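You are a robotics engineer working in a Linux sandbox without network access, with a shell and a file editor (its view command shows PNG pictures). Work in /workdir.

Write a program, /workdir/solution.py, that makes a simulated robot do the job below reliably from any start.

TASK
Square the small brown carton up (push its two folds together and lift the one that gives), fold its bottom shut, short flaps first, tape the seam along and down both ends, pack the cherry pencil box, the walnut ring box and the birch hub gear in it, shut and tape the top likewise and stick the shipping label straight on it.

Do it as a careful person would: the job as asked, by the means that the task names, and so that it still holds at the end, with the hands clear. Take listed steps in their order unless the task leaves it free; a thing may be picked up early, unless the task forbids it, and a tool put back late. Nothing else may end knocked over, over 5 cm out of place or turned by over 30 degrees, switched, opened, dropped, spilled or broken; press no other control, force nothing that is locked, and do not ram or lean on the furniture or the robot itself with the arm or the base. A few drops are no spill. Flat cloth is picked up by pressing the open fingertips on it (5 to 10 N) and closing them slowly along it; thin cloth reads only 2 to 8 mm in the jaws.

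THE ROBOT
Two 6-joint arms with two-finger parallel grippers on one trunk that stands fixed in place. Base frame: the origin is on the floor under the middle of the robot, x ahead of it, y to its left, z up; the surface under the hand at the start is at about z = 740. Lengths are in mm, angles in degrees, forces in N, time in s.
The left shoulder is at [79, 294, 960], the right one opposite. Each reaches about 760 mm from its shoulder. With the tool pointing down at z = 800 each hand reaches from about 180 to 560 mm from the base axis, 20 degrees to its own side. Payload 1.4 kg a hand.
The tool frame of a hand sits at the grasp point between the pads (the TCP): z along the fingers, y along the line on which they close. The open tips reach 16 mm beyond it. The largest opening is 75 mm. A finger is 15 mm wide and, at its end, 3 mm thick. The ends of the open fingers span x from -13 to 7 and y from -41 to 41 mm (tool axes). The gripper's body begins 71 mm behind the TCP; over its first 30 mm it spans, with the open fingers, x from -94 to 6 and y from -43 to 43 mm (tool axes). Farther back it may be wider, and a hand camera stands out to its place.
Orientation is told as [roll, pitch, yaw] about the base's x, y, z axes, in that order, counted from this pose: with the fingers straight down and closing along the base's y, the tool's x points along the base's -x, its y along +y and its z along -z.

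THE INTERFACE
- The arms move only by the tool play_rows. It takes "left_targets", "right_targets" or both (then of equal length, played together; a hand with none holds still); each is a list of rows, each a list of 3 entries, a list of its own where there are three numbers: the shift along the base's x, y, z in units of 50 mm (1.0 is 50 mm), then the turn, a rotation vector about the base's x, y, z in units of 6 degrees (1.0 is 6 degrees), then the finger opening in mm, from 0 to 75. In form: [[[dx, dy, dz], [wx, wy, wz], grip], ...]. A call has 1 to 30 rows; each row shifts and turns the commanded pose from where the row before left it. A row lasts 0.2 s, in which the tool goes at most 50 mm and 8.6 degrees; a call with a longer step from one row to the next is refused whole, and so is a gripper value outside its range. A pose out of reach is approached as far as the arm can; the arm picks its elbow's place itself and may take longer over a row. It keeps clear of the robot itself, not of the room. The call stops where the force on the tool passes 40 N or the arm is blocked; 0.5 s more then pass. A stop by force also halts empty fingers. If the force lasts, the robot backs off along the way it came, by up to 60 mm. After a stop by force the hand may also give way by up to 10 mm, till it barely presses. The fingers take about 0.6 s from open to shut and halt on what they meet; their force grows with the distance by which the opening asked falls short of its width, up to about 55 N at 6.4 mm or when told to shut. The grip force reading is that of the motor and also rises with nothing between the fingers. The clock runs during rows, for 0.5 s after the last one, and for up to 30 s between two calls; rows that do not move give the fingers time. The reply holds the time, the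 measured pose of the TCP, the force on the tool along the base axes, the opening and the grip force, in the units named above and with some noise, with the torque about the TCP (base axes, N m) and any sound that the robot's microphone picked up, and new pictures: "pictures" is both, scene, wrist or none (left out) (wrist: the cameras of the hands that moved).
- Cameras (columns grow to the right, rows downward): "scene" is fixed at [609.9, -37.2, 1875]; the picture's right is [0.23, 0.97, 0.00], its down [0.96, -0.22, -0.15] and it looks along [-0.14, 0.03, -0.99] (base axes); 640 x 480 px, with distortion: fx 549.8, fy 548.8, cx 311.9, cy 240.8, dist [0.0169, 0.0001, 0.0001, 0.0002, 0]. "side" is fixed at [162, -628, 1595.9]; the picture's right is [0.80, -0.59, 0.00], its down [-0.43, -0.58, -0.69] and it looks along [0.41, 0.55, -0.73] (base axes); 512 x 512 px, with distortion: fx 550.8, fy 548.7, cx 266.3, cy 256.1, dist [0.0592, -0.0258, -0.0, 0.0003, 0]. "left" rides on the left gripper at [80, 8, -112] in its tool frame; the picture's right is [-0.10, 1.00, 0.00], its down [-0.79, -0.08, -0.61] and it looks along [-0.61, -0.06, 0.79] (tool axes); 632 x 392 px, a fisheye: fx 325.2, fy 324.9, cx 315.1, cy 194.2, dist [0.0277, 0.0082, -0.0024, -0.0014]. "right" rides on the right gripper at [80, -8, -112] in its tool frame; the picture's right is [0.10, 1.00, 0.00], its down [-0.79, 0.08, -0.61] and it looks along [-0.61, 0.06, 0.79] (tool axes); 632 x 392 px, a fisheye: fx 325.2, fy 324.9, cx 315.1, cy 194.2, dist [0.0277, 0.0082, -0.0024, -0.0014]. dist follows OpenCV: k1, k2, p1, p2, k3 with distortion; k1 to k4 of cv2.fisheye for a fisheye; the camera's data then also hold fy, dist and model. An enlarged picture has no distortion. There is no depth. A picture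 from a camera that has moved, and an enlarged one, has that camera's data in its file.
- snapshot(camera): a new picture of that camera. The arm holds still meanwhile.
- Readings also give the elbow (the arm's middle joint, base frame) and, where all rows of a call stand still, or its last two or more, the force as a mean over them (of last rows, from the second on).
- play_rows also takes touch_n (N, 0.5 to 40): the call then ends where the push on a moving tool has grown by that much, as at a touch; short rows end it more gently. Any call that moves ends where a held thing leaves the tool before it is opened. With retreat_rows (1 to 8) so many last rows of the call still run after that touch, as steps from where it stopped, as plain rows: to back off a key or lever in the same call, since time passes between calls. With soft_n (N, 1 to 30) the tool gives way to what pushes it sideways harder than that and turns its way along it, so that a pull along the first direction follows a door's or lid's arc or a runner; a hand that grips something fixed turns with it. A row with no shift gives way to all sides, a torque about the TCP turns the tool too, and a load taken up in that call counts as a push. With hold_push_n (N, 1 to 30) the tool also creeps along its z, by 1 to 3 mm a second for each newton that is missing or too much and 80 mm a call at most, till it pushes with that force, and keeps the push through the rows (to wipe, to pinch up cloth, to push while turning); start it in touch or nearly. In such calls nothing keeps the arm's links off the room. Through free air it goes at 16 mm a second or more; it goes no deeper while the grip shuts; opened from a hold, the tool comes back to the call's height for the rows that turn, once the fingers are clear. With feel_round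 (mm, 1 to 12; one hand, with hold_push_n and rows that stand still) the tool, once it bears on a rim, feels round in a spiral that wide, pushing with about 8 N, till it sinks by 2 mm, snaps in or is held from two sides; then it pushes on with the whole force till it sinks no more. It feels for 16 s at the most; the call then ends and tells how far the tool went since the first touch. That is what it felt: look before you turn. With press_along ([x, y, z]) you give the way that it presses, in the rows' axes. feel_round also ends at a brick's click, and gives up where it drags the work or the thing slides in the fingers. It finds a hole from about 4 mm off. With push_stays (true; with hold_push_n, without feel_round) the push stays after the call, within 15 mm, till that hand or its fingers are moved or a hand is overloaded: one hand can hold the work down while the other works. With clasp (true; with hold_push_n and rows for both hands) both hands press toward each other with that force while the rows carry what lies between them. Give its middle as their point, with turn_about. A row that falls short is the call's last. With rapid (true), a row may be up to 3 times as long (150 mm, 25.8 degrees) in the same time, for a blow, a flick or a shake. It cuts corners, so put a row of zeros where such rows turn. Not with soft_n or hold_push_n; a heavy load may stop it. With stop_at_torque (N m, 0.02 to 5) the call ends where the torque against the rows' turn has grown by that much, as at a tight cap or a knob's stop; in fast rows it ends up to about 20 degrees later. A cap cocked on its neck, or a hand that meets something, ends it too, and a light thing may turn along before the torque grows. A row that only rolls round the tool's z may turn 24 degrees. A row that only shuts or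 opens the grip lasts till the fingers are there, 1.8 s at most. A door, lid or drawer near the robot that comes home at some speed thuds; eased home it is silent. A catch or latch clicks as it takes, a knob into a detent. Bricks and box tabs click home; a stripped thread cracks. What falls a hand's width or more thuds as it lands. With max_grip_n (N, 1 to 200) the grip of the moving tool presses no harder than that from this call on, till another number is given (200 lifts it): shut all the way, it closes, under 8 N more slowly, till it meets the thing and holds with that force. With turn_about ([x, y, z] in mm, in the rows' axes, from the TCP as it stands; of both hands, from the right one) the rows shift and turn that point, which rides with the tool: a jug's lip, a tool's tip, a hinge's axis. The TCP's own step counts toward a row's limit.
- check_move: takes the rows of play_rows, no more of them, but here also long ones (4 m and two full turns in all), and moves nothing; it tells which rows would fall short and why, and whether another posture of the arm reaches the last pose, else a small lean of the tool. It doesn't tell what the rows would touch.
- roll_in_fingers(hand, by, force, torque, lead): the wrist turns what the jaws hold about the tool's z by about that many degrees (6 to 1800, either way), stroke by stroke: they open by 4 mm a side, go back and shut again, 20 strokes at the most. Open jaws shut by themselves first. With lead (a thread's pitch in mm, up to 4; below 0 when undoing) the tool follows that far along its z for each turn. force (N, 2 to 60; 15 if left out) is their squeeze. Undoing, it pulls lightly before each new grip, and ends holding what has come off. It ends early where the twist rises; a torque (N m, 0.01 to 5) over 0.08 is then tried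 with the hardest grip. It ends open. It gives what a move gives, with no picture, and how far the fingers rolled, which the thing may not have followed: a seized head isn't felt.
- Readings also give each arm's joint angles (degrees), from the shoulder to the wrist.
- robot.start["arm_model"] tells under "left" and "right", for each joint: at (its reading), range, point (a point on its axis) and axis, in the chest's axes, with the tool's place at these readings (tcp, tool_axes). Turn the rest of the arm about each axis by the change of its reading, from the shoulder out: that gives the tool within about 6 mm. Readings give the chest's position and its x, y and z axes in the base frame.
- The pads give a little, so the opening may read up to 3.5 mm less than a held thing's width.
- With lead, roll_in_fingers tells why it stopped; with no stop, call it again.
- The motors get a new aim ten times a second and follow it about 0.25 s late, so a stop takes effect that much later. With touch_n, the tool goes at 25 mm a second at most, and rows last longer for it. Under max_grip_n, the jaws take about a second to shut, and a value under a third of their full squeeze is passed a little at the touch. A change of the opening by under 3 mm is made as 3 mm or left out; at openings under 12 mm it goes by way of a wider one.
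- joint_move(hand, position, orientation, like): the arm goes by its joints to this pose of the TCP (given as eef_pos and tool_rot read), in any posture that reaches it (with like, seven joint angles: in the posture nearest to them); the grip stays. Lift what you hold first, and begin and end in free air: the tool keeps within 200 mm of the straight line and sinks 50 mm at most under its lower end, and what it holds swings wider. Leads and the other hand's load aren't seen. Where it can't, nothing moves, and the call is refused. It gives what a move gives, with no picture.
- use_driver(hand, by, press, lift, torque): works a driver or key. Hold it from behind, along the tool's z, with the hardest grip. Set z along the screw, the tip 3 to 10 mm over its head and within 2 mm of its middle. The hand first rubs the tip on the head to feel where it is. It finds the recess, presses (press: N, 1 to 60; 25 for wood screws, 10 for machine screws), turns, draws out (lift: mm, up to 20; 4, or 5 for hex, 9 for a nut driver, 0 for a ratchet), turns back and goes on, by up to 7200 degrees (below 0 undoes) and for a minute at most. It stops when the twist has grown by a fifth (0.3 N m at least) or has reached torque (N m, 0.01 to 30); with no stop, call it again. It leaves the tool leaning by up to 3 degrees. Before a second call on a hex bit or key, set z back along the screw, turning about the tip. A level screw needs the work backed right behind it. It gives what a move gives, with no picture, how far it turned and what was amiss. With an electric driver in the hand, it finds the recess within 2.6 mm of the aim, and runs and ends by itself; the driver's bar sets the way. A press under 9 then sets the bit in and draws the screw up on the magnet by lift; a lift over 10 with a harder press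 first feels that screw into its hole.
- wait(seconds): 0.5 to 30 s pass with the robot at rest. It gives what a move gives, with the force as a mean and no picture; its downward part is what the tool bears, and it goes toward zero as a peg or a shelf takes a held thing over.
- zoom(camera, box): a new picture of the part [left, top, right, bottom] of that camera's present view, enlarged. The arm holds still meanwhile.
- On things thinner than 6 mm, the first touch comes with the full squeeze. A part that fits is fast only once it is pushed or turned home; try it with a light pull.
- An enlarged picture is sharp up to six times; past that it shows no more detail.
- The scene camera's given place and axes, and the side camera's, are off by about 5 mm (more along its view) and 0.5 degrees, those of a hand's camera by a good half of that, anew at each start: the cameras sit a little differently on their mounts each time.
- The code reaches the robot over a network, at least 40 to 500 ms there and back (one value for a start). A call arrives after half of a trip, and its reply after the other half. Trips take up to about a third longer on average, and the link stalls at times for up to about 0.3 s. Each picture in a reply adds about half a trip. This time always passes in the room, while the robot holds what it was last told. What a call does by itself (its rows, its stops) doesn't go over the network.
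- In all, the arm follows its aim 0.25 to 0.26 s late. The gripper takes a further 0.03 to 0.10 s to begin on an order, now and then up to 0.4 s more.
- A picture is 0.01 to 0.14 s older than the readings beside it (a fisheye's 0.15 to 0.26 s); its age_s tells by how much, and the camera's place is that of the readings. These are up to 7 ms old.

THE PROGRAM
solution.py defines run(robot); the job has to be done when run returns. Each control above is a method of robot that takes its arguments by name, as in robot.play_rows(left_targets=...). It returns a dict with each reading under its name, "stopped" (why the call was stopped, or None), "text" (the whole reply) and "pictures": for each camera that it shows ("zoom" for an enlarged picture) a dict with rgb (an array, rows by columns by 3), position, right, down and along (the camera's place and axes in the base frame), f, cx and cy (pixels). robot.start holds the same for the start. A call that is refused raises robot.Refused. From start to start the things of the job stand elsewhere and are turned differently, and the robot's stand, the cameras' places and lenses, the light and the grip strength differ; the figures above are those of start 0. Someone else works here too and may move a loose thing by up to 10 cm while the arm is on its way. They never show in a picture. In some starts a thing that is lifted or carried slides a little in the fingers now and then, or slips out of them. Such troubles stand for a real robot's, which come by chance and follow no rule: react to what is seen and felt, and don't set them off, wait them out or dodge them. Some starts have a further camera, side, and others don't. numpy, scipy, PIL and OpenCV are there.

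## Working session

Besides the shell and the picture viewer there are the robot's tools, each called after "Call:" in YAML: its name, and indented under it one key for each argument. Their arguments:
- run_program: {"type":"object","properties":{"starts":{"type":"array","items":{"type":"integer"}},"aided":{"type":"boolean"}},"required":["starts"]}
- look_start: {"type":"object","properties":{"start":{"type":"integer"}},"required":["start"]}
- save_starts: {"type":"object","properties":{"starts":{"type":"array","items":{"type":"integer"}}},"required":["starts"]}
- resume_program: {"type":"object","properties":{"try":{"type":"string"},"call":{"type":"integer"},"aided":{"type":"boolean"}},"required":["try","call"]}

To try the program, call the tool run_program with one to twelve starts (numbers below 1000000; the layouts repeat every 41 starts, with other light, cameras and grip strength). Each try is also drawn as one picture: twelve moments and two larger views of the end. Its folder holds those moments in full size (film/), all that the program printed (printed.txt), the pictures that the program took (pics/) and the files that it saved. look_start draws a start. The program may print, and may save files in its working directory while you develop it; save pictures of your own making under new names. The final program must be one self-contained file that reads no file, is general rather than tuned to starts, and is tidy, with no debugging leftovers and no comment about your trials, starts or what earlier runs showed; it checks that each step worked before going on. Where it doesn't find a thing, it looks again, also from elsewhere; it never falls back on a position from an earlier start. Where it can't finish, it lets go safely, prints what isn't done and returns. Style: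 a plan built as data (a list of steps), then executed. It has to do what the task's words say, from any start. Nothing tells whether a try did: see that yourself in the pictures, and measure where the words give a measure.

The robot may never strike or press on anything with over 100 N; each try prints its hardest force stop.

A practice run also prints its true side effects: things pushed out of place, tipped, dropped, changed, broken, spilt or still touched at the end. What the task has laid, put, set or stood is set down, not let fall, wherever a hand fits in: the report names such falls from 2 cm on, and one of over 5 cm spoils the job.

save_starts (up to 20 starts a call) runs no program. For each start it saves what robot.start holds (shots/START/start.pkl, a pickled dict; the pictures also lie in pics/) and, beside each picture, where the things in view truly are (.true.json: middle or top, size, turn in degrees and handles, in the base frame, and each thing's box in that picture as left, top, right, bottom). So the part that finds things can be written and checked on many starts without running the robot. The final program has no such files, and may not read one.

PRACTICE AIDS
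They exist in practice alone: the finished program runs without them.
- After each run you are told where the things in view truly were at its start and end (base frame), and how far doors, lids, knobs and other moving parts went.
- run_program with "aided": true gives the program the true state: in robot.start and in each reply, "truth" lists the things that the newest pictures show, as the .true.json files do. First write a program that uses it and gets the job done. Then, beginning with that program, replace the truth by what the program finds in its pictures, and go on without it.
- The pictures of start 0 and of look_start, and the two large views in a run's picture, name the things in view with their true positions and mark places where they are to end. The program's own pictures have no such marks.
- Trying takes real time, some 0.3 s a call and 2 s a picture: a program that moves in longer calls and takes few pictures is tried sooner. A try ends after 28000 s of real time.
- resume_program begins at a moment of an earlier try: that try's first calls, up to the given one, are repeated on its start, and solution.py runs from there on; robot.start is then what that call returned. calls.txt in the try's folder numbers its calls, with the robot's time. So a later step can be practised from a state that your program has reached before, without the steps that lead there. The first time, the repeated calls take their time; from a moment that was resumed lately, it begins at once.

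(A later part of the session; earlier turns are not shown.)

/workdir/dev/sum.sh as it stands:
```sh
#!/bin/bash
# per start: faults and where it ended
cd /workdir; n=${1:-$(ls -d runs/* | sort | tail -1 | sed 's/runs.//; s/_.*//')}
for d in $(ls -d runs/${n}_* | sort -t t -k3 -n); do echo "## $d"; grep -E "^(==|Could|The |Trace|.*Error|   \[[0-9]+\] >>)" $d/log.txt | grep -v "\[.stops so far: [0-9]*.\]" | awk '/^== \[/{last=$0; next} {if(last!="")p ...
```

Call:
run_program:
  starts: [22,1,9,18,36,2,12,25,35,5]
  aided: true

```text
start 22: the program ran to its end; ended at 732 s after 420 calls; force stops 0; side effects: none; picture: runs/082_start22/film.png
truly, at the start (base frame, mm): small brown carton middle [445.0, 52.0, 742.0], turned -90.0 degrees; cherry pencil box middle [417.0, 385.0, 757.0], turned -13.0 degrees; small brown carton inside top [400.0, 52.0, 818.0], turned -90.0 degrees; walnut ring box middle [461.0, 268.0, 760.0], turned 17.0 degrees; birch hub gear middle [591.0, 228.0, 754.0], turned -50.0 degrees; shipping label middle [590.0, -333.0, 815.0], turned -90.0 degrees; small brown carton back bottom flap middle [356.0, -98.0, 751.0], turned to 0.0 degrees (shut 90.0, open 0.0); small brown carton right bottom flap middle [360.0, -133.0, 744.0], turned to -0.0 degrees (shut 90.0, open 0.0); small brown carton front bottom flap middle [356.0, 52.0, 742.0], turned to 0.0 degrees (shut 90.0, open 0.0); small brown carton back wall middle [445.0, -98.0, 751.0], turned to 178.0 degrees (shut 90.0, open 0.0); small brown carton left bottom flap middle [360.0, 87.0, 748.0], turned to 0.0 degrees (shut 90.0, open 0.0); small brown carton right wall middle [445.0, -133.0, 744.0], turned to 2.0 degrees (shut 90.0, open 0.0); small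 brown carton left wall middle [445.0, 87.0, 748.0], turned to 2.0 degrees (shut 90.0, open 0.0); small brown carton back top flap middle [534.0, -98.0, 751.0], turned to 0.0 degrees (shut 90.0, open 0.0); small brown carton right top flap middle [530.0, -133.0, 744.0], turned to -0.0 degrees (shut 90.0, open 0.0); small brown carton front top flap middle [534.0, 52.0, 742.0], turned to 0.0 degrees (shut 90.0, open 0.0)
truly, at the end (base frame, mm): small brown carton middle [500.0, -72.0, 866.0], turned -9.0 degrees; cherry pencil box middle [417.0, 385.0, 757.0], turned -13.0 degrees; small brown carton inside top [512.0, 4.0, 911.0], turned -9.0 degrees; walnut ring box middle [403.0, 277.0, 760.0], turned 0.0 degrees; birch hub gear middle [591.0, 228.0, 754.0], turned -50.0 degrees; shipping label middle [590.0, -333.0, 815.0], turned -90.0 degrees; red tape gun middle [423.0, -458.0, 769.0], turned 34.0 degrees; small brown carton left bottom flap middle [441.0, 13.0, 913.0], turned to 90.0 degrees (shut 90.0, open 0.0); small brown carton back wall middle [529.0, 79.0, 866.0], turned to 92.1 degrees (shut 90.0, open 0.0); small brown carton back bottom flap middle [523.0, 41.0, 917.0], turned to 90.3 degrees (shut 90.0, open 0.0); small brown carton left wall middle [404.0, 20.0, 866.0], turned to 87.9 degrees (shut 90.0, open 0.0); small brown carton front bottom flap middle [506.0, -34.0, 917.0], turned to 90.2 degrees (shut 90.0, open 0.0); label feeder middle [616.0, -333.0, 777.0], turned -90.0 degrees; small brown carton back top flap middle [529.0, 78.0, 778.0], turned to 1.2 degrees (shut 90.0, open 0.0); small brown carton left top flap middle [403.0, 21.0, 782.0], turned to -1.1 degrees (shut 90.0, open 0.0); small brown carton front top flap middle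 [500.0, -71.0, 778.0], turned to 1.6 degrees (shut 90.0, open 0.0)
truly, parts that move: small brown carton back bottom flap turns from 90 (shut) to 0 (open) degrees: 0 at the start, -21.4 to 90.3 on the way, 90.3 at the end; small brown carton right bottom flap turns from 90 (shut) to 0 (open) degrees: -0 at the start, -5.6 to 101.5 on the way, 90 at the end; small brown carton front bottom flap turns from 90 (shut) to 0 (open) degrees: 0 at the start, -1.5 to 90.3 on the way, 90.2 at the end; small brown carton back wall turns from 90 (shut) to 0 (open) degrees: 178 at the start, 45 to 178 on the way, 92.1 at the end; small brown carton left bottom flap turns from 90 (shut) to 0 (open) degrees: 0 at the start, -6 to 166.7 on the way, 90 at the end; small brown carton right wall turns from 90 (shut) to 0 (open) degrees: 2 at the start, 2 to 135 on the way, 87.9 at the end; small brown carton left wall turns from 90 (shut) to 0 (open) degrees: 2 at the start, 2 to 135 on the way, 87.9 at the end; small brown carton back top flap turns from 90 (shut) to 0 (open) degrees: 0 at the start, -1.6 to 5.4 on the way, 1.2 at the end

start 1: the program ran to its end; ended at 500 s after 290 calls; force stops 0; side effects: none; picture: runs/082_start1/film.png
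truly, at the start (base frame, mm): small brown carton middle [315.0, 75.0, 742.0], turned -96.0 degrees; cherry pencil box middle [337.0, 422.0, 757.0], turned -174.0 degrees; small brown carton inside top [271.0, 80.0, 818.0], turned -96.0 degrees; walnut ring box middle [312.0, 278.0, 760.0], turned -54.0 degrees; birch hub gear middle [462.0, 230.0, 754.0], turned -117.0 degrees; shipping label middle [529.0, -356.0, 815.0], turned -70.0 degrees; small brown carton back wall middle [300.0, -74.0, 751.0], turned to 178.0 degrees (shut 90.0, open 0.0); small brown carton back bottom flap middle [211.0, -65.0, 751.0], turned to 0.0 degrees (shut 90.0, open 0.0); small brown carton right wall middle [296.0, -109.0, 744.0], turned to 2.0 degrees (shut 90.0, open 0.0); small brown carton right bottom flap middle [212.0, -100.0, 744.0], turned to -0.0 degrees (shut 90.0, open 0.0); small brown carton back top flap middle [388.0, -83.0, 751.0], turned to 0.0 degrees (shut 90.0, open 0.0); small brown carton right top flap middle [381.0, -118.0, 744.0], turned to -0.0 degrees (shut 90.0, open 0.0); small brown carton front bottom flap middle [227.0, 84.0, 742.0], turned to 0.0 degrees (shut 90.0, open 0.0); small brown carton left wall middle [319.0, 110.0, 748.0], turned to 2.0 degrees (shut 90.0, open 0.0); small brown carton left bottom flap middle [234.0, 119.0, 748.0], turned to 0.0 degrees (shut 90.0, open 0.0); small brown carton front top flap middle [403.0, 66.0, 742.0], turned to 0.0 degrees (shut 90.0, open 0.0)
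truly, at the end (base frame, mm): small brown carton middle [469.0, -165.0, 861.0], turned -12.0 degrees; cherry pencil box middle [337.0, 422.0, 757.0], turned -174.0 degrees; small brown carton inside top [486.0, -92.0, 909.0], turned -12.0 degrees; walnut ring box middle [312.0, 278.0, 760.0], turned -54.0 degrees; birch hub gear middle [426.0, 317.0, 754.0], turned -119.0 degrees; shipping label middle [529.0, -356.0, 815.0], turned -70.0 degrees; small brown carton front bottom flap middle [470.0, -168.0, 950.0], turned to 1.0 degrees (shut 90.0, open 0.0); small brown carton left bottom flap middle [379.0, -71.0, 950.0], turned to 7.6 degrees (shut 90.0, open 0.0); red tape gun middle [339.0, -446.0, 769.0], turned 21.0 degrees; small brown carton left wall middle [374.0, -66.0, 866.0], turned to 91.4 degrees (shut 90.0, open 0.0); small brown carton right bottom flap middle [567.0, -111.0, 937.0], turned to 44.2 degrees (shut 90.0, open 0.0); small brown carton front top flap middle [464.0, -185.0, 780.0], turned to -39.5 degrees (shut 90.0, open 0.0); label feeder middle [553.0, -347.0, 777.0], turned -70.0 degrees; small brown carton back bottom flap middle [500.0, -10.0, 956.0], turned to -13.3 degrees (shut 90.0, open 0.0); small brown carton right wall middle [593.0, -113.0, 863.0], turned to 91.4 degrees (shut 90.0, open 0.0); small brown carton left top flap middle [373.0, -62.0, 781.0], turned to -0.8 degrees (shut 90.0, open 0.0)
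truly, parts that move: small brown carton back wall turns from 90 (shut) to 0 (open) degrees: 178 at the start, 45 to 178 on the way, 88.6 at the end; small brown carton back bottom flap turns from 90 (shut) to 0 (open) degrees: 0 at the start, -27.5 to 0 on the way, -13.3 at the end; small brown carton right wall turns from 90 (shut) to 0 (open) degrees: 2 at the start, 2 to 135 on the way, 91.4 at the end; small brown carton right bottom flap turns from 90 (shut) to 0 (open) degrees: -0 at the start, -5.6 to 84.5 on the way, 44.2 at the end; small brown carton back top flap turns from 90 (shut) to 0 (open) degrees: 0 at the start, -4.8 to 2.6 on the way, 1.7 at the end; small brown carton right top flap turns from 90 (shut) to 0 (open) degrees: -0 at the start, -0 to 16.2 on the way, 16.2 at the end; small brown carton front bottom flap turns from 90 (shut) to 0 (open) degrees: 0 at the start, 0 to 16.7 on the way, 1 at the end; small brown carton left wall turns from 90 (shut) to 0 (open) degrees: 2 at the start, 2 to 135 on the way, 91.4 at the end

start 9: the program ran to its end; ended at 905 s after 549 calls; force stops 0; side effects: none; picture: runs/082_start9/film.png
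truly, at the start (base frame, mm): small brown carton middle [366.0, -151.0, 742.0], turned -107.0 degrees; cherry pencil box middle [346.0, 322.0, 757.0], turned -127.0 degrees; small brown carton inside top [323.0, -139.0, 818.0], turned -107.0 degrees; walnut ring box middle [285.0, 51.0, 760.0], turned 59.0 degrees; birch hub gear middle [540.0, -79.0, 754.0], turned 153.0 degrees; shipping label middle [538.0, -456.0, 815.0], turned -122.0 degrees; small brown carton back wall middle [323.0, -295.0, 751.0], turned to 178.0 degrees (shut 90.0, open 0.0); small brown carton left wall middle [376.0, -118.0, 748.0], turned to 2.0 degrees (shut 90.0, open 0.0); small brown carton back bottom flap middle [238.0, -270.0, 751.0], turned to 0.0 degrees (shut 90.0, open 0.0); small brown carton front bottom flap middle [281.0, -126.0, 742.0], turned to 0.0 degrees (shut 90.0, open 0.0); small brown carton right wall middle [313.0, -329.0, 744.0], turned to 2.0 degrees (shut 90.0, open 0.0); small brown carton left bottom flap middle [295.0, -93.0, 748.0], turned to 0.0 degrees (shut 90.0, open 0.0); small brown carton back top flap middle [408.0, -320.0, 751.0], turned to 0.0 degrees (shut 90.0, open 0.0); small brown carton front top flap middle [451.0, -177.0, 742.0], turned to 0.0 degrees (shut 90.0, open 0.0); small brown carton right bottom flap middle [232.0, -304.0, 744.0], turned to -0.0 degrees (shut 90.0, open 0.0); small brown carton left top flap middle [457.0, -142.0, 748.0], turned to 0.0 degrees (shut 90.0, open 0.0)
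truly, at the end (base frame, mm): small brown carton middle [448.0, -102.0, 866.0], turned -17.0 degrees; cherry pencil box middle [346.0, 322.0, 757.0], turned -127.0 degrees; small brown carton inside top [469.0, -28.0, 911.0], turned -17.0 degrees; walnut ring box middle [464.0, 301.0, 760.0], turned -179.0 degrees; birch hub gear middle [486.0, 402.0, 754.0], turned 151.0 degrees; shipping label middle [538.0, -456.0, 815.0], turned -122.0 degrees; small brown carton front bottom flap middle [458.0, -65.0, 917.0], turned to 90.2 degrees (shut 90.0, open 0.0); red tape gun middle [343.0, -538.0, 769.0], turned 21.0 degrees; small brown carton left bottom flap middle [400.0, -8.0, 913.0], turned to 90.0 degrees (shut 90.0, open 0.0); small brown carton back wall middle [493.0, 45.0, 866.0], turned to 90.6 degrees (shut 90.0, open 0.0); small brown carton left wall middle [363.0, 4.0, 866.0], turned to 89.4 degrees (shut 90.0, open 0.0); small brown carton back bottom flap middle [482.0, 8.0, 917.0], turned to 90.3 degrees (shut 90.0, open 0.0); label feeder middle [560.0, -469.0, 777.0], turned -122.0 degrees; small brown carton right bottom flap middle [541.0, -49.0, 913.0], turned to 90.0 degrees (shut 90.0, open 0.0); small brown carton front top flap middle [448.0, -101.0, 778.0], turned to 1.5 degrees (shut 90.0, open 0.0); small brown carton right wall middle [577.0, -60.0, 866.0], turned to 89.4 degrees (shut 90.0, open 0.0)
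truly, parts that move: small brown carton back wall turns from 90 (shut) to 0 (open) degrees: 178 at the start, 45 to 178 on the way, 90.6 at the end; small brown carton left wall turns from 90 (shut) to 0 (open) degrees: 2 at the start, 2 to 135 on the way, 89.4 at the end; small brown carton back bottom flap turns from 90 (shut) to 0 (open) degrees: 0 at the start, -24.2 to 90.3 on the way, 90.3 at the end; small brown carton front bottom flap turns from 90 (shut) to 0 (open) degrees: 0 at the start, -2.4 to 90.3 on the way, 90.2 at the end; small brown carton right wall turns from 90 (shut) to 0 (open) degrees: 2 at the start, 2 to 135 on the way, 89.4 at the end; small brown carton left bottom flap turns from 90 (shut) to 0 (open) degrees: 0 at the start, -6.1 to 166.3 on the way, 90 at the end; small brown carton back top flap turns from 90 (shut) to 0 (open) degrees: 0 at the start, -1.2 to 3.6 on the way, 0.8 at the end; small brown carton front top flap turns from 90 (shut) to 0 (open) degrees: 0 at the start, -1.9 to 5.3 on the way, 1.5 at the end

start 18: the program ran to its end; ended at 826 s after 458 calls; force stops 0; side effects: none; picture: runs/082_start18/film.png
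truly, at the start (base frame, mm): small brown carton middle [461.0, 125.0, 742.0], turned -55.0 degrees; cherry pencil box middle [523.0, 449.0, 757.0], turned -53.0 degrees; small brown carton inside top [424.0, 99.0, 818.0], turned -55.0 degrees; walnut ring box middle [588.0, 313.0, 760.0], turned 156.0 degrees; birch hub gear middle [643.0, 196.0, 754.0], turned 112.0 degrees; shipping label middle [596.0, -261.0, 815.0], turned -78.0 degrees; small brown carton left wall middle [441.0, 153.0, 748.0], turned to 2.0 degrees (shut 90.0, open 0.0); small brown carton front bottom flap middle [388.0, 73.0, 742.0], turned to 0.0 degrees (shut 90.0, open 0.0); small brown carton left bottom flap middle [371.0, 104.0, 748.0], turned to 0.0 degrees (shut 90.0, open 0.0); small brown carton left top flap middle [510.0, 202.0, 748.0], turned to 0.0 degrees (shut 90.0, open 0.0); small brown carton back bottom flap middle [475.0, -49.0, 751.0], turned to 0.0 degrees (shut 90.0, open 0.0); small brown carton front top flap middle [533.0, 176.0, 742.0], turned to 0.0 degrees (shut 90.0, open 0.0); small brown carton right bottom flap middle [498.0, -76.0, 744.0], turned to -0.0 degrees (shut 90.0, open 0.0); small brown carton back wall middle [547.0, 2.0, 751.0], turned to 178.0 degrees (shut 90.0, open 0.0); small brown carton right wall middle [568.0, -27.0, 744.0], turned to 2.0 degrees (shut 90.0, open 0.0); small brown carton back top flap middle [620.0, 53.0, 751.0], turned to 0.0 degrees (shut 90.0, open 0.0)
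truly, at the end (base frame, mm): small brown carton middle [522.0, -67.0, 792.0], turned -71.0 degrees; cherry pencil box middle [523.0, 449.0, 757.0], turned -53.0 degrees; small brown carton inside top [449.0, -92.0, 748.0], turned -71.0 degrees; walnut ring box middle [588.0, 313.0, 760.0], turned 156.0 degrees; birch hub gear middle [639.0, 187.0, 754.0], turned 111.0 degrees; shipping label middle [596.0, -261.0, 815.0], turned -78.0 degrees; small brown carton back top flap middle [378.0, -122.0, 881.0], turned to 0.2 degrees (shut 90.0, open 0.0); small brown carton right top flap middle [473.0, -165.0, 839.0], turned to 89.7 degrees (shut 90.0, open 0.0); small brown carton right wall middle [486.0, -201.0, 792.0], turned to 88.0 degrees (shut 90.0, open 0.0); red tape gun middle [487.0, -436.0, 769.0], turned 41.0 degrees; small brown carton back wall middle [378.0, -122.0, 793.0], turned to 92.0 degrees (shut 90.0, open 0.0); small brown carton front top flap middle [522.0, -67.0, 881.0], turned to -0.6 degrees (shut 90.0, open 0.0); small brown carton left top flap middle [414.0, 9.0, 877.0], turned to 2.5 degrees (shut 90.0, open 0.0); small brown carton right bottom flap middle [473.0, -165.0, 746.0], turned to 89.7 degrees (shut 90.0, open 0.0); small brown carton back bottom flap middle [414.0, -110.0, 742.0], turned to 89.9 degrees (shut 90.0, open 0.0); label feeder middle [621.0, -255.0, 777.0], turned -78.0 degrees
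truly, parts that move: small brown carton left wall turns from 90 (shut) to 0 (open) degrees: 2 at the start, 2 to 135 on the way, 88 at the end; small brown carton front bottom flap turns from 90 (shut) to 0 (open) degrees: 0 at the start, -1.2 to 90.4 on the way, 89.9 at the end; small brown carton left bottom flap turns from 90 (shut) to 0 (open) degrees: 0 at the start, -6.1 to 167.4 on the way, 89.7 at the end; small brown carton left top flap turns from 90 (shut) to 0 (open) degrees: 0 at the start, -1.4 to 16.7 on the way, 2.5 at the end; small brown carton back bottom flap turns from 90 (shut) to 0 (open) degrees: 0 at the start, -25.4 to 90.3 on the way, 89.9 at the end; small brown carton front top flap turns from 90 (shut) to 0 (open) degrees: 0 at the start, -12.2 to 4.1 on the way, -0.6 at the end; small brown carton right bottom flap turns from 90 (shut) to 0 (open) degrees: -0 at the start, -5.6 to 102 on the way, 89.7 at the end; small brown carton back wall turns from 90 (shut) to 0 (open) degrees: 178 at the start, 45 to 178 on the way, 92 at the end

start 36: the program ran to its end; ended at 824 s after 531 calls; force stops 1, the hardest at 40 N; side effects: none; picture: runs/082_start36/film.png
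truly, at the start (base frame, mm): small brown carton middle [430.0, -96.0, 742.0], turned -81.0 degrees; cherry pencil box middle [645.0, 235.0, 757.0], turned -148.0 degrees; small brown carton inside top [386.0, -103.0, 818.0], turned -81.0 degrees; walnut ring box middle [501.0, 92.0, 760.0], turned -78.0 degrees; birch hub gear middle [361.0, 263.0, 754.0], turned -3.0 degrees; shipping label middle [698.0, -463.0, 815.0], turned -70.0 degrees; small brown carton back bottom flap middle [366.0, -258.0, 751.0], turned to 0.0 degrees (shut 90.0, open 0.0); small brown carton front bottom flap middle [343.0, -109.0, 742.0], turned to 0.0 degrees (shut 90.0, open 0.0); small brown carton left bottom flap middle [341.0, -74.0, 748.0], turned to 0.0 degrees (shut 90.0, open 0.0); small brown carton back wall middle [453.0, -244.0, 751.0], turned to 178.0 degrees (shut 90.0, open 0.0); small brown carton right bottom flap middle [375.0, -292.0, 744.0], turned to -0.0 degrees (shut 90.0, open 0.0); small brown carton left wall middle [425.0, -61.0, 748.0], turned to 2.0 degrees (shut 90.0, open 0.0); small brown carton right wall middle [459.0, -279.0, 744.0], turned to 2.0 degrees (shut 90.0, open 0.0); small brown carton back top flap middle [541.0, -230.0, 751.0], turned to 0.0 degrees (shut 90.0, open 0.0); small brown carton front top flap middle [518.0, -82.0, 742.0], turned to 0.0 degrees (shut 90.0, open 0.0); small brown carton left top flap middle [509.0, -48.0, 748.0], turned to 0.0 degrees (shut 90.0, open 0.0)
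truly, at the end (base frame, mm): small brown carton middle [394.0, 12.0, 742.0], turned -84.0 degrees; cherry pencil box middle [422.0, 340.0, 757.0], turned 150.0 degrees; small brown carton inside top [350.0, 7.0, 818.0], turned -84.0 degrees; walnut ring box middle [482.0, 423.0, 760.0], turned -89.0 degrees; birch hub gear middle [361.0, 263.0, 754.0], turned -3.0 degrees; shipping label middle [698.0, -463.0, 815.0], turned -70.0 degrees; small brown carton left wall middle [383.0, 123.0, 819.0], turned to 89.8 degrees (shut 90.0, open 0.0); small brown carton left top flap middle [467.0, 131.0, 819.0], turned to 1.5 degrees (shut 90.0, open 0.0); small brown carton right wall middle [406.0, -100.0, 819.0], turned to 89.8 degrees (shut 90.0, open 0.0); small brown carton left bottom flap middle [340.0, 80.0, 819.0], turned to 89.9 degrees (shut 90.0, open 0.0); small brown carton right bottom flap middle [355.0, -66.0, 819.0], turned to 89.9 degrees (shut 90.0, open 0.0); small brown carton back wall middle [394.0, 11.0, 895.0], turned to 90.2 degrees (shut 90.0, open 0.0); small brown carton right top flap middle [490.0, -91.0, 818.0], turned to -0.4 degrees (shut 90.0, open 0.0); small brown carton back top flap middle [483.0, 21.0, 895.0], turned to 0.3 degrees (shut 90.0, open 0.0); small brown carton back bottom flap middle [344.0, 6.0, 857.0], turned to 90.1 degrees (shut 90.0, open 0.0); red tape gun middle [485.0, -562.0, 769.0], turned 27.0 degrees
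truly, parts that move: small brown carton back bottom flap turns from 90 (shut) to 0 (open) degrees: 0 at the start, -24.1 to 90.3 on the way, 90.1 at the end; small brown carton front bottom flap turns from 90 (shut) to 0 (open) degrees: 0 at the start, -4 to 90.3 on the way, 90.2 at the end; small brown carton left bottom flap turns from 90 (shut) to 0 (open) degrees: 0 at the start, -6 to 165.3 on the way, 89.9 at the end; small brown carton back wall turns from 90 (shut) to 0 (open) degrees: 178 at the start, 45 to 178 on the way, 90.2 at the end; small brown carton right bottom flap turns from 90 (shut) to 0 (open) degrees: -0 at the start, -5.5 to 102.8 on the way, 89.9 at the end; small brown carton left wall turns from 90 (shut) to 0 (open) degrees: 2 at the start, 2 to 135 on the way, 89.8 at the end; small brown carton right wall turns from 90 (shut) to 0 (open) degrees: 2 at the start, 2 to 135 on the way, 89.8 at the end; small brown carton back top flap turns from 90 (shut) to 0 (open) degrees: 0 at the start, -1.2 to 3.9 on the way, 0.3 at the end

start 2: the program ran to its end; ended at 554 s after 292 calls; force stops 0; side effects: none; picture: runs/082_start2/film.png
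truly, at the start (base frame, mm): cherry pencil box middle [321.0, 398.0, 757.0], turned 171.0 degrees; small brown carton inside top [319.0, 160.0, 818.0], turned -110.0 degrees; walnut ring box middle [491.0, 391.0, 760.0], turned -44.0 degrees; birch hub gear middle [561.0, 238.0, 754.0], turned 69.0 degrees; shipping label middle [506.0, -244.0, 815.0], turned -110.0 degrees; small brown carton back wall middle [311.0, 4.0, 751.0], turned to 178.0 degrees (shut 90.0, open 0.0); small brown carton back bottom flap middle [227.0, 33.0, 751.0], turned to 0.0 degrees (shut 90.0, open 0.0); small brown carton back top flap middle [394.0, -26.0, 751.0], turned to 0.0 degrees (shut 90.0, open 0.0); small brown carton left bottom flap middle [293.0, 207.0, 748.0], turned to 0.0 degrees (shut 90.0, open 0.0); small brown carton front bottom flap middle [277.0, 175.0, 742.0], turned to 0.0 degrees (shut 90.0, open 0.0); small brown carton left wall middle [373.0, 178.0, 748.0], turned to 2.0 degrees (shut 90.0, open 0.0); small brown carton front top flap middle [445.0, 115.0, 742.0], turned to 0.0 degrees (shut 90.0, open 0.0); small brown carton left top flap middle [453.0, 150.0, 748.0], turned to 0.0 degrees (shut 90.0, open 0.0); label feeder middle [530.0, -253.0, 777.0], turned -110.0 degrees
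truly, at the end (base frame, mm): small brown carton middle [399.0, -28.0, 866.0], turned -13.0 degrees; cherry pencil box middle [321.0, 398.0, 757.0], turned 171.0 degrees; small brown carton inside top [417.0, 47.0, 911.0], turned -13.0 degrees; walnut ring box middle [491.0, 391.0, 760.0], turned -44.0 degrees; birch hub gear middle [507.0, 282.0, 754.0], turned 60.0 degrees; shipping label middle [506.0, -244.0, 815.0], turned -110.0 degrees; small brown carton back bottom flap middle [424.0, 105.0, 951.0], turned to 28.9 degrees (shut 90.0, open 0.0); small brown carton left bottom flap middle [343.0, 66.0, 914.0], turned to 89.4 degrees (shut 90.0, open 0.0); small brown carton back wall middle [429.0, 123.0, 866.0], turned to 87.6 degrees (shut 90.0, open 0.0); small brown carton left wall middle [305.0, 74.0, 866.0], turned to 92.4 degrees (shut 90.0, open 0.0); small brown carton front bottom flap middle [399.0, -29.0, 955.0], turned to -1.0 degrees (shut 90.0, open 0.0); red tape gun middle [471.0, -444.0, 769.0], turned 40.0 degrees; label feeder middle [530.0, -253.0, 777.0], turned -110.0 degrees; small brown carton back top flap middle [429.0, 123.0, 778.0], turned to 0.2 degrees (shut 90.0, open 0.0); small brown carton right bottom flap middle [486.0, 29.0, 920.0], turned to 79.9 degrees (shut 90.0, open 0.0); small brown carton left top flap middle [304.0, 74.0, 782.0], turned to -1.2 degrees (shut 90.0, open 0.0)
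truly, parts that move: small brown carton back wall turns from 90 (shut) to 0 (open) degrees: 178 at the start, 45 to 178 on the way, 87.6 at the end; small brown carton back bottom flap turns from 90 (shut) to 0 (open) degrees: 0 at the start, -25.6 to 63 on the way, 28.9 at the end; small brown carton back top flap turns from 90 (shut) to 0 (open) degrees: 0 at the start, -1.2 to 3.2 on the way, 0.2 at the end; small brown carton left bottom flap turns from 90 (shut) to 0 (open) degrees: 0 at the start, -5.9 to 165.8 on the way, 89.4 at the end; small brown carton front bottom flap turns from 90 (shut) to 0 (open) degrees: 0 at the start, -4.3 to 15 on the way, -1 at the end; small brown carton left wall turns from 90 (shut) to 0 (open) degrees: 2 at the start, 2 to 135 on the way, 92.4 at the end; small brown carton front top flap turns from 90 (shut) to 0 (open) degrees: 0 at the start, -3 to 2.3 on the way, 1.2 at the end; small brown carton left top flap turns from 90 (shut) to 0 (open) degrees: 0 at the start, -1.4 to 0 on the way, -1.2 at the end

start 12: the program ran to its end; ended at 735 s after 412 calls; force stops 0; side effects: none; picture: runs/082_start12/film.png
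truly, at the start (base frame, mm): small brown carton middle [302.0, -55.0, 742.0], turned -78.0 degrees; cherry pencil box middle [311.0, 286.0, 757.0], turned -125.0 degrees; small brown carton inside top [258.0, -64.0, 818.0], turned -78.0 degrees; walnut ring box middle [242.0, 129.0, 760.0], turned 155.0 degrees; birch hub gear middle [437.0, 222.0, 754.0], turned 91.0 degrees; shipping label middle [537.0, -467.0, 815.0], turned -94.0 degrees; small brown carton left top flap middle [377.0, -3.0, 748.0], turned to 0.0 degrees (shut 90.0, open 0.0); small brown carton left wall middle [294.0, -20.0, 748.0], turned to 2.0 degrees (shut 90.0, open 0.0); small brown carton front top flap middle [388.0, -36.0, 742.0], turned to 0.0 degrees (shut 90.0, open 0.0); small brown carton back wall middle [332.0, -201.0, 751.0], turned to 178.0 degrees (shut 90.0, open 0.0); small brown carton left bottom flap middle [211.0, -38.0, 748.0], turned to 0.0 degrees (shut 90.0, open 0.0); small brown carton back bottom flap middle [245.0, -220.0, 751.0], turned to 0.0 degrees (shut 90.0, open 0.0); small brown carton back top flap middle [419.0, -183.0, 751.0], turned to 0.0 degrees (shut 90.0, open 0.0); small brown carton right wall middle [340.0, -236.0, 744.0], turned to 2.0 degrees (shut 90.0, open 0.0); small brown carton front bottom flap middle [215.0, -73.0, 742.0], turned to 0.0 degrees (shut 90.0, open 0.0); small brown carton right bottom flap middle [256.0, -253.0, 744.0], turned to -0.0 degrees (shut 90.0, open 0.0)
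truly, at the end (base frame, mm): small brown carton middle [409.0, -124.0, 866.0], turned -32.0 degrees; cherry pencil box middle [311.0, 286.0, 757.0], turned -125.0 degrees; small brown carton inside top [450.0, -59.0, 911.0], turned -32.0 degrees; walnut ring box middle [539.0, 317.0, 760.0], turned 117.0 degrees; birch hub gear middle [445.0, 317.0, 754.0], turned -179.0 degrees; shipping label middle [537.0, -467.0, 815.0], turned -94.0 degrees; small brown carton front bottom flap middle [426.0, -98.0, 940.0], turned to 53.3 degrees (shut 90.0, open 0.0); red tape gun middle [348.0, -475.0, 769.0], turned 50.0 degrees; small brown carton right bottom flap middle [516.0, -99.0, 914.0], turned to 88.7 degrees (shut 90.0, open 0.0); small brown carton left bottom flap middle [390.0, -23.0, 913.0], turned to 90.0 degrees (shut 90.0, open 0.0); small brown carton right wall middle [547.0, -121.0, 866.0], turned to 87.7 degrees (shut 90.0, open 0.0); small brown carton back bottom flap middle [480.0, -23.0, 940.0], turned to 52.8 degrees (shut 90.0, open 0.0); small brown carton front top flap middle [410.0, -123.0, 778.0], turned to 1.7 degrees (shut 90.0, open 0.0); label feeder middle [563.0, -469.0, 777.0], turned -94.0 degrees; small brown carton left wall middle [359.0, -1.0, 866.0], turned to 87.7 degrees (shut 90.0, open 0.0); small brown carton back wall middle [497.0, 2.0, 866.0], turned to 92.3 degrees (shut 90.0, open 0.0)
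truly, parts that move: small brown carton left top flap turns from 90 (shut) to 0 (open) degrees: 0 at the start, -1.4 to 0.2 on the way, -1.1 at the end; small brown carton left wall turns from 90 (shut) to 0 (open) degrees: 2 at the start, 2 to 135 on the way, 87.7 at the end; small brown carton front top flap turns from 90 (shut) to 0 (open) degrees: 0 at the start, -7.1 to 5.7 on the way, 1.7 at the end; small brown carton back wall turns from 90 (shut) to 0 (open) degrees: 178 at the start, 45 to 178 on the way, 92.3 at the end; small brown carton left bottom flap turns from 90 (shut) to 0 (open) degrees: 0 at the start, -6.2 to 164.8 on the way, 90 at the end; small brown carton back bottom flap turns from 90 (shut) to 0 (open) degrees: 0 at the start, -16.8 to 90.3 on the way, 52.8 at the end; small brown carton back top flap turns from 90 (shut) to 0 (open) degrees: 0 at the start, -1.2 to 4.6 on the way, 0.2 at the end; small brown carton right wall turns from 90 (shut) to 0 (open) degrees: 2 at the start, 2 to 135 on the way, 87.7 at the end

start 25: the program ran to its end; ended at 737 s after 393 calls; force stops 1, the hardest at 40 N; side effects: none; picture: runs/082_start25/film.png
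truly, at the start (base frame, mm): small brown carton middle [313.0, 95.0, 742.0], turned -79.0 degrees; cherry pencil box middle [456.0, 344.0, 757.0], turned 60.0 degrees; small brown carton inside top [269.0, 86.0, 818.0], turned -79.0 degrees; walnut ring box middle [281.0, 306.0, 760.0], turned 39.0 degrees; birch hub gear middle [214.0, 440.0, 754.0], turned -163.0 degrees; shipping label middle [578.0, -269.0, 815.0], turned -116.0 degrees; small brown carton back bottom flap middle [254.0, -70.0, 751.0], turned to 0.0 degrees (shut 90.0, open 0.0); small brown carton back wall middle [341.0, -53.0, 751.0], turned to 178.0 degrees (shut 90.0, open 0.0); small brown carton front bottom flap middle [226.0, 77.0, 742.0], turned to 0.0 degrees (shut 90.0, open 0.0); small brown carton left bottom flap middle [223.0, 113.0, 748.0], turned to 0.0 degrees (shut 90.0, open 0.0); small brown carton left wall middle [306.0, 129.0, 748.0], turned to 2.0 degrees (shut 90.0, open 0.0); small brown carton right bottom flap middle [265.0, -103.0, 744.0], turned to -0.0 degrees (shut 90.0, open 0.0); small brown carton right wall middle [348.0, -87.0, 744.0], turned to 2.0 degrees (shut 90.0, open 0.0); small brown carton back top flap middle [429.0, -36.0, 751.0], turned to 0.0 degrees (shut 90.0, open 0.0); small brown carton front top flap middle [400.0, 112.0, 742.0], turned to 0.0 degrees (shut 90.0, open 0.0); small brown carton left top flap middle [389.0, 145.0, 748.0], turned to 0.0 degrees (shut 90.0, open 0.0)
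truly, at the end (base frame, mm): small brown carton middle [419.0, -58.0, 866.0], turned -22.0 degrees; cherry pencil box middle [456.0, 344.0, 757.0], turned 60.0 degrees; small brown carton inside top [449.0, 13.0, 911.0], turned -22.0 degrees; walnut ring box middle [281.0, 306.0, 760.0], turned 39.0 degrees; birch hub gear middle [360.0, 356.0, 754.0], turned -180.0 degrees; shipping label middle [578.0, -269.0, 815.0], turned -116.0 degrees; red tape gun middle [351.0, -326.0, 769.0], turned 38.0 degrees; small brown carton front bottom flap middle [431.0, -30.0, 941.0], turned to 52.1 degrees (shut 90.0, open 0.0); small brown carton back bottom flap middle [466.0, 56.0, 940.0], turned to 53.2 degrees (shut 90.0, open 0.0); small brown carton left bottom flap middle [380.0, 41.0, 915.0], turned to 87.3 degrees (shut 90.0, open 0.0); small brown carton left wall middle [345.0, 56.0, 866.0], turned to 90.1 degrees (shut 90.0, open 0.0); small brown carton back wall middle [478.0, 84.0, 866.0], turned to 89.9 degrees (shut 90.0, open 0.0); small brown carton right bottom flap middle [517.0, -15.0, 915.0], turned to 87.2 degrees (shut 90.0, open 0.0); label feeder middle [601.0, -280.0, 777.0], turned -116.0 degrees; small brown carton front top flap middle [420.0, -57.0, 778.0], turned to 1.5 degrees (shut 90.0, open 0.0); small brown carton left top flap middle [344.0, 56.0, 782.0], turned to -1.1 degrees (shut 90.0, open 0.0)
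truly, parts that move: small brown carton back bottom flap turns from 90 (shut) to 0 (open) degrees: 0 at the start, -23.2 to 90.3 on the way, 53.2 at the end; small brown carton back wall turns from 90 (shut) to 0 (open) degrees: 178 at the start, 45 to 178 on the way, 89.9 at the end; small brown carton front bottom flap turns from 90 (shut) to 0 (open) degrees: 0 at the start, -6.6 to 90.3 on the way, 52.1 at the end; small brown carton left bottom flap turns from 90 (shut) to 0 (open) degrees: 0 at the start, -6.3 to 158.4 on the way, 87.3 at the end; small brown carton left wall turns from 90 (shut) to 0 (open) degrees: 2 at the start, 2 to 135 on the way, 90.1 at the end; small brown carton right bottom flap turns from 90 (shut) to 0 (open) degrees: -0 at the start, -5.6 to 99.7 on the way, 87.2 at the end; small brown carton right wall turns from 90 (shut) to 0 (open) degrees: 2 at the start, 2 to 135 on the way, 90.1 at the end; small brown carton back top flap turns from 90 (shut) to 0 (open) degrees: 0 at the start, -1.2 to 4.2 on the way, 1 at the end

start 35: the program ran to its end; ended at 133 s after 72 calls; force stops 0; side effects: none; picture: runs/082_start35/film.png
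truly, at the start (base frame, mm): cherry pencil box middle [352.0, 231.0, 757.0], turned 83.0 degrees; small brown carton inside top [482.0, -63.0, 818.0], turned -107.0 degrees; walnut ring box middle [491.0, 343.0, 760.0], turned 18.0 degrees; birch hub gear middle [699.0, -42.0, 754.0], turned -149.0 degrees; shipping label middle [695.0, -389.0, 815.0], turned -96.0 degrees; small brown carton back bottom flap middle [396.0, -194.0, 751.0], turned to 0.0 degrees (shut 90.0, open 0.0); small brown carton right bottom flap middle [390.0, -228.0, 744.0], turned to -0.0 degrees (shut 90.0, open 0.0); small brown carton left bottom flap middle [453.0, -17.0, 748.0], turned to 0.0 degrees (shut 90.0, open 0.0); small brown carton front bottom flap middle [439.0, -50.0, 742.0], turned to 0.0 degrees (shut 90.0, open 0.0); small brown carton back wall middle [482.0, -219.0, 751.0], turned to 178.0 degrees (shut 90.0, open 0.0); small brown carton right wall middle [472.0, -253.0, 744.0], turned to 2.0 degrees (shut 90.0, open 0.0); small brown carton left wall middle [534.0, -42.0, 748.0], turned to 2.0 degrees (shut 90.0, open 0.0); small brown carton back top flap middle [567.0, -244.0, 751.0], turned to 0.0 degrees (shut 90.0, open 0.0); small brown carton right top flap middle [553.0, -277.0, 744.0], turned to -0.0 degrees (shut 90.0, open 0.0); small brown carton front top flap middle [609.0, -101.0, 742.0], turned to 0.0 degrees (shut 90.0, open 0.0); small brown carton left top flap middle [616.0, -66.0, 748.0], turned to 0.0 degrees (shut 90.0, open 0.0)
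truly, at the end (base frame, mm): small brown carton middle [524.0, -75.0, 742.0], turned -107.0 degrees; cherry pencil box middle [384.0, 321.0, 757.0], turned 120.0 degrees; small brown carton inside top [482.0, -63.0, 818.0], turned -107.0 degrees; walnut ring box middle [491.0, 343.0, 760.0], turned 18.0 degrees; birch hub gear middle [699.0, -42.0, 754.0], turned -149.0 degrees; shipping label middle [695.0, -389.0, 815.0], turned -96.0 degrees; small brown carton right bottom flap middle [390.0, -228.0, 744.0], turned to -0.0 degrees (shut 90.0, open 0.0); small brown carton back bottom flap middle [396.0, -194.0, 751.0], turned to 0.0 degrees (shut 90.0, open 0.0); small brown carton right wall middle [472.0, -253.0, 744.0], turned to 2.0 degrees (shut 90.0, open 0.0); small brown carton back wall middle [482.0, -219.0, 751.0], turned to 178.0 degrees (shut 90.0, open 0.0); small brown carton right top flap middle [553.0, -277.0, 744.0], turned to -0.0 degrees (shut 90.0, open 0.0); small brown carton back top flap middle [567.0, -244.0, 751.0], turned to 0.0 degrees (shut 90.0, open 0.0)
truly, parts that move: small brown carton back bottom flap turns from 90 (shut) to 0 (open) degrees: 0 at the start, 0 to 0 on the way, 0 at the end; small brown carton right bottom flap turns from 90 (shut) to 0 (open) degrees: -0 at the start, -0 to -0 on the way, -0 at the end; small brown carton left bottom flap turns from 90 (shut) to 0 (open) degrees: 0 at the start, 0 to 0 on the way, 0 at the end; small brown carton front bottom flap turns from 90 (shut) to 0 (open) degrees: 0 at the start, 0 to 0 on the way, 0 at the end; small brown carton back wall turns from 90 (shut) to 0 (open) degrees: 178 at the start, 178 to 178 on the way, 178 at the end; small brown carton right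 wall turns from 90 (shut) to 0 (open) degrees: 2 at the start, 2 to 2 on the way, 2 at the end; small brown carton left wall turns from 90 (shut) to 0 (open) degrees: 2 at the start, 2 to 2 on the way, 2 at the end; small brown carton back top flap turns from 90 (shut) to 0 (open) degrees: 0 at the start, 0 to 0 on the way, 0 at the end

start 5: the program ran to its end; ended at 204 s after 109 calls; force stops 0; side effects: none; picture: runs/082_start5/film.png
truly, at the start (base frame, mm): small brown carton middle [403.0, -41.0, 742.0], turned -82.0 degrees; cherry pencil box middle [310.0, 231.0, 757.0], turned 133.0 degrees; small brown carton inside top [359.0, -48.0, 818.0], turned -82.0 degrees; walnut ring box middle [244.0, 106.0, 760.0], turned 24.0 degrees; birch hub gear middle [506.0, 180.0, 754.0], turned -45.0 degrees; shipping label middle [509.0, -378.0, 815.0], turned -66.0 degrees; small brown carton back bottom flap middle [336.0, -202.0, 751.0], turned to 0.0 degrees (shut 90.0, open 0.0); small brown carton front bottom flap middle [315.0, -54.0, 742.0], turned to 0.0 degrees (shut 90.0, open 0.0); small brown carton left bottom flap middle [314.0, -19.0, 748.0], turned to 0.0 degrees (shut 90.0, open 0.0); small brown carton right bottom flap middle [345.0, -237.0, 744.0], turned to -0.0 degrees (shut 90.0, open 0.0); small brown carton back wall middle [424.0, -190.0, 751.0], turned to 178.0 degrees (shut 90.0, open 0.0); small brown carton left wall middle [398.0, -7.0, 748.0], turned to 2.0 degrees (shut 90.0, open 0.0); small brown carton right wall middle [429.0, -225.0, 744.0], turned to 2.0 degrees (shut 90.0, open 0.0); small brown carton back top flap middle [512.0, -177.0, 751.0], turned to 0.0 degrees (shut 90.0, open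 0.0); small brown carton front top flap middle [491.0, -29.0, 742.0], turned to 0.0 degrees (shut 90.0, open 0.0); small brown carton left top flap middle [482.0, 6.0, 748.0], turned to 0.0 degrees (shut 90.0, open 0.0)
truly, at the end (base frame, mm): small brown carton middle [403.0, -41.0, 742.0], turned -82.0 degrees; cherry pencil box middle [310.0, 231.0, 757.0], turned 133.0 degrees; small brown carton inside top [359.0, -48.0, 818.0], turned -82.0 degrees; walnut ring box middle [244.0, 106.0, 760.0], turned 24.0 degrees; birch hub gear middle [506.0, 180.0, 754.0], turned -45.0 degrees; shipping label middle [509.0, -378.0, 815.0], turned -66.0 degrees; small brown carton right bottom flap middle [345.0, -237.0, 744.0], turned to -0.0 degrees (shut 90.0, open 0.0); small brown carton back bottom flap middle [336.0, -202.0, 751.0], turned to 0.0 degrees (shut 90.0, open 0.0); label feeder middle [533.0, -368.0, 777.0], turned -66.0 degrees; small brown carton right wall middle [429.0, -225.0, 744.0], turned to 2.0 degrees (shut 90.0, open 0.0); small brown carton back wall middle [424.0, -190.0, 751.0], turned to 178.0 degrees (shut 90.0, open 0.0); red tape gun middle [418.0, -550.0, 769.0], turned 3.0 degrees; small brown carton back top flap middle [512.0, -177.0, 751.0], turned to 0.0 degrees (shut 90.0, open 0.0); small brown carton front bottom flap middle [315.0, -54.0, 742.0], turned to 0.0 degrees (shut 90.0, open 0.0)
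truly, parts that move: small brown carton back bottom flap turns from 90 (shut) to 0 (open) degrees: 0 at the start, 0 to 0 on the way, 0 at the end; small brown carton front bottom flap turns from 90 (shut) to 0 (open) degrees: 0 at the start, 0 to 0 on the way, 0 at the end; small brown carton left bottom flap turns from 90 (shut) to 0 (open) degrees: 0 at the start, 0 to 0 on the way, 0 at the end; small brown carton right bottom flap turns from 90 (shut) to 0 (open) degrees: -0 at the start, -0 to -0 on the way, -0 at the end; small brown carton back wall turns from 90 (shut) to 0 (open) degrees: 178 at the start, 178 to 178 on the way, 178 at the end; small brown carton left wall turns from 90 (shut) to 0 (open) degrees: 2 at the start, 2 to 2 on the way, 2 at the end; small brown carton right wall turns from 90 (shut) to 0 (open) degrees: 2 at the start, 2 to 2 on the way, 2 at the end; small brown carton back top flap turns from 90 (shut) to 0 (open) degrees: 0 at the start, 0 to 0 on the way, 0 at the end
```

```bash
cd /workdir && dev/sum.sh
```

```text
## runs/082_start1
== [195] 10 fold the bottom shut, short flaps first, and take the tape gun t=321.5
Could not fold the bottom shut, short flaps first, and take the tape gun: the carton is not to be seen.
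Could not fold the bottom shut, short flaps first, and take the tape gun: the carton is not to be seen.
Could not fold the bottom shut, short flaps first, and take the tape gun: the carton is not to be seen.
== GAVE UP
## runs/082_start2
== [197] 10 fold the bottom shut, short flaps first, and take the tape gun t=369.7
Could not fold the bottom shut, short flaps first, and take the tape gun: the near flap is not shut.
Could not fold the bottom shut, short flaps first, and take the tape gun: the right arm cannot reach there.
Could not fold the bottom shut, short flaps first, and take the tape gun: the right arm cannot reach there.
== GAVE UP
## runs/082_start5
== [28] 2 choose the places of work t=None
Could not choose the places of work: the carton is not to be seen.
Could not choose the places of work: the carton is not to be seen.
Could not choose the places of work: the carton is not to be seen.
== GAVE UP
## runs/082_start9
== [90] 4 open the flat carton t=173.1
Could not open the flat carton: the carton stayed flat.
Could not open the flat carton: the carton stayed flat.
Could not open the flat carton: the carton stayed flat.
Could not open the flat carton: the carton stayed flat.
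== [382] 10 fold the bottom shut, short flaps first, and take the tape gun t=627.4
Could not fold the bottom shut, short flaps first, and take the tape gun: the near flap does not give.
== [484] 11 tape the bottom's seam along and down both ends t=793.3
   [494] >> ['heard: rip']
   [496] >> ['heard: rip']
   [502] >> ['heard: rip']
   [504] >> ['heard: rip']
   [512] >> ['heard: rip, rip, rip']
   [518] >> ['heard: rip']
   [522] >> ['heard: rip']
   [525] >> ['heard: snap']
== [545] 13 turn the carton over t=None
Could not turn the carton over: the right arm cannot reach there.
== GAVE UP
## runs/082_start12
== [84] 4 open the flat carton t=167.6
Could not open the flat carton: the carton stayed flat.
Could not open the flat carton: the carton stayed flat.
== [291] 10 fold the bottom shut, short flaps first, and take the tape gun t=513.7
Could not fold the bottom shut, short flaps first, and take the tape gun: the near flap does not give.
== [395] 11 tape the bottom's seam along and down both ends t=691.1
   [399] >> ['stopped in row 1 (right hand): the arm was blocked; the commanded pose is now the measured one']
Could not tape the bottom's seam along and down both ends: the move was cut short: stopped in row 1 (right hand): the arm was blocked; the commanded pose is now the measured one.
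== GAVE UP
## runs/082_start18
== [240] 11 tape the bottom's seam along and down both ends t=453.5
   [252] >> ['heard: rip, rip']
   [258] >> ['heard: rip']
   [260] >> ['heard: rip']
   [268] >> ['heard: rip, rip, rip']
   [274] >> ['heard: rip']
   [278] >> ['heard: rip']
   [281] >> ['heard: snap']
== [332] 14 pack the hub gear t=None
Could not pack the hub gear: the hub gear does not reach the bottom of the carton.
Could not pack the hub gear: the hub gear does not reach the bottom of the carton.
Could not pack the hub gear: the left arm cannot reach there.
== GAVE UP
## runs/082_start22
== [64] 4 open the flat carton t=130.2
Could not open the flat carton: the carton stayed flat.
Could not open the flat carton: the carton stayed flat.
== [252] 10 fold the bottom shut, short flaps first, and take the tape gun t=442.4
Could not fold the bottom shut, short flaps first, and take the tape gun: the near flap does not give.
== [356] 11 tape the bottom's seam along and down both ends t=618.0
   [365] >> ['heard: rip']
   [367] >> ['heard: rip']
   [373] >> ['heard: rip']
   [375] >> ['heard: rip']
   [383] >> ['heard: rip, rip, rip']
   [389] >> ['heard: rip']
   [393] >> ['heard: rip']
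   [396] >> ['heard: snap']
== [416] 13 turn the carton over t=None
Could not turn the carton over: the right arm cannot reach there.
== GAVE UP
## runs/082_start25
== [62] 4 open the flat carton t=139.3
   [96] >> ['stopped in row 25 (right hand): the arm was blocked (hand on something outside); the commanded pose is now the measured one']
Could not open the flat carton: the move was cut short: stopped in row 25 (right hand): the arm was blocked (hand on something outside); the commanded pose is now the measured one.
   [136] >> ['stopped in row 3 (right hand): the force on the tool passed its limit at 40 N (the readings are from after the stop); the commanded pose is now the measured one']
Could not open the flat carton: the move was cut short: stopped in row 3 (right hand): the force on the tool passed its limit at 40 N (the readings are from after the stop); the commanded pose is now 
== [262] 10 fold the bottom shut, short flaps first, and take the tape gun t=495.4
Could not fold the bottom shut, short flaps first, and take the tape gun: the near flap is not shut.
== [380] 11 tape the bottom's seam along and down both ends t=710.2
Could not tape the bottom's seam along and down both ends: the right arm cannot reach there.
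== GAVE UP
## runs/082_start35
== [43] 3 move the goods out of the way t=87.8
Could not move the goods out of the way: the hub gear is out of reach.
Could not move the goods out of the way: the hub gear is out of reach.
Could not move the goods out of the way: the hub gear is out of reach.
== GAVE UP
## runs/082_start36
== [92] 4 open the flat carton t=165.9
Could not open the flat carton: the carton stayed flat.
Could not open the flat carton: the carton stayed flat.
   [218] >> ['stopped in row 4 (right hand): the force on the tool passed its limit at 40 N (the readings are from after the stop); the commanded pose is now the measured one']
Could not open the flat carton: the move was cut short: stopped in row 4 (right hand): the force on the tool passed its limit at 40 N (the readings are from after the stop); the commanded pose is now 
== [418] 11 tape the bottom's seam along and down both ends t=652.4
   [428] >> ['heard: rip']
   [430] >> ['heard: rip']
   [436] >> ['heard: rip']
   [438] >> ['heard: rip']
   [446] >> ['heard: rip, rip, rip']
   [452] >> ['heard: rip']
   [456] >> ['heard: rip']
   [461] >> ['heard: snap']
== [479] 13 turn the carton over t=None
Could not turn the carton over: the carton is not to be seen.
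== GAVE UP
```

```bash
cd /workdir; for s in 22 9 12 25 36 1 2 18; do echo "# $s"; grep -E -A2 "^touch left|\] (pushed|up) t" runs/082_start$s/log.txt | sed 's/  */ /g; s/\[ /[/g; s/ \]/]/g; s/ er=.*F=/ F=/; s/ w=.*//' | grep -v -E "^--|^ C|pushed|^ l " | awk '/^touch left/{printf "\ntl %.1f",$3; next} /^touch right/{printf " tr %.1f",$3; next} /up t/{printf " UP"; next} /^ r /{printf " %s",$0}' | sed 's/ r p=\[[^]]*\]//g' | head -8 | cut -c1-150; echo; done
```

```text
# 22

tl 5.5 tr -2.4  e=[1.6 5.7 2.6] F=[-3.8 -16.1 4] UP  e=[-2.2 -95.4 4.8] F=[6.7 -16.8 8.2]
tl 5.3 tr -1.6  e=[1.4 6.2 2.5] F=[-3.7 -17.4 1.8] UP  e=[3.9 -88.5 1] F=[5.1 -16.7 5.6]
tl 4.7 tr -1.7  e=[2.5 6.1 1.8] F=[-2.9 -17 1.1] UP  e=[2.2 -2.2 11.3] F=[2.6 0 0.9]

# 9

tl 4.1 tr 1.9  e=[-1.5 10.9 -2] F=[0.2 -15.4 -2.2] UP  e=[1.9 -81.7 7.8] F=[6.1 -16.9 7.2]
tl 2.9 tr 1.1  e=[-0.1 8.5 0.3] F=[3.4 -15.3 -2.7] UP  e=[4.7 -83.2 7.7] F=[6.2 -17 6.4]
tl 3.3 tr 1.4  e=[-0 10 -0.5] F=[-0.6 -15.5 -2.1] UP  e=[2.3 -81.8 8] F=[4.1 -16.1 6.3]
tl 2.7 tr 1.1  e=[-1.8 9.1 -0.1] F=[4.3 -15 -1.7] UP  e=[-5.5 -84.7 5.8] F=[4.9 -17 8.2]
tl 2.6 tr 0.9  e=[-0.5 6.1 1] F=[-2.4 -16.1 -1.6] UP  e=[-1.1 -0.7 9.6] F=[5.5 -0.8 2.7]

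# 12

tl 2.4 tr 3.9  e=[-0.9 4.9 -1.8] F=[2.3 -15.9 -1.7] UP  e=[6.2 -88.2 4.5] F=[6.1 -18.2 8.2]
tl 2.5 tr 3.1  e=[-1.2 3.6 -2.5] F=[0.5 -15.7 -3.3] UP  e=[1.5 -91.9 3.9] F=[5.8 -18.5 8.5]
tl 1.8 tr 2.7  e=[-1.9 7 -1.2] F=[-0.9 -15.2 -2.3] UP  e=[2 -1.7 4.6] F=[4.5 -1.8 1.5]

# 25

tl 1.3 tr 3.2  e=[0.1 1.5 1.1] F=[-0.7 -16.6 1.3]
tl -0.8 tr 1.5  e=[-2.2 0.2 -0.4] F=[-5.8 -17.4 2.2] UP  e=[2.1 4.4 4.4] F=[5.1 -0.6 1.7]

# 36

tl 6.1 tr -1.0  e=[-1.3 6.1 -0.7] F=[-0.2 -14 -2.4] UP  e=[0.1 -90.1 4.8] F=[5.9 -18.1 7.4]
tl 5.3 tr -0.9  e=[1 6 -1.3] F=[4.8 -13.9 -0.9] UP  e=[5.8 -89.1 6.5] F=[3.6 -17.9 8]
tl 4.1 tr -0.9  e=[0.9 2.9 -0.8] F=[3.9 -15.2 -2.4] UP  e=[2.1 -1.6 7.5] F=[4 -2.4 0.5] UP  e=[2 -2.7 -1.3] F=[9.4 -6.9 -0.2]

# 1

tl -0.2 tr -1.4  e=[0.3 -5.9 -0.6] F=[-6.1 -19 2.2] UP  e=[-0 -1.2 5.9] F=[4.9 0.2 1.7]

# 2

tl 0.3 tr -4.1  e=[0.5 4.4 1.4] F=[-5.7 -18 -0.1] UP  e=[2.9 0.4 15] F=[4.4 -1.3 3.3]

# 18

tl 2.4 tr 0.1  e=[-1.4 3.9 0.8] F=[-5 -16.8 0.1] UP  e=[0.2 -1.2 5.5] F=[6 0.5 1.5] UP  e=[1.2 -2.9 -1.9] F=[7.8 -8.1 -0.3]
```

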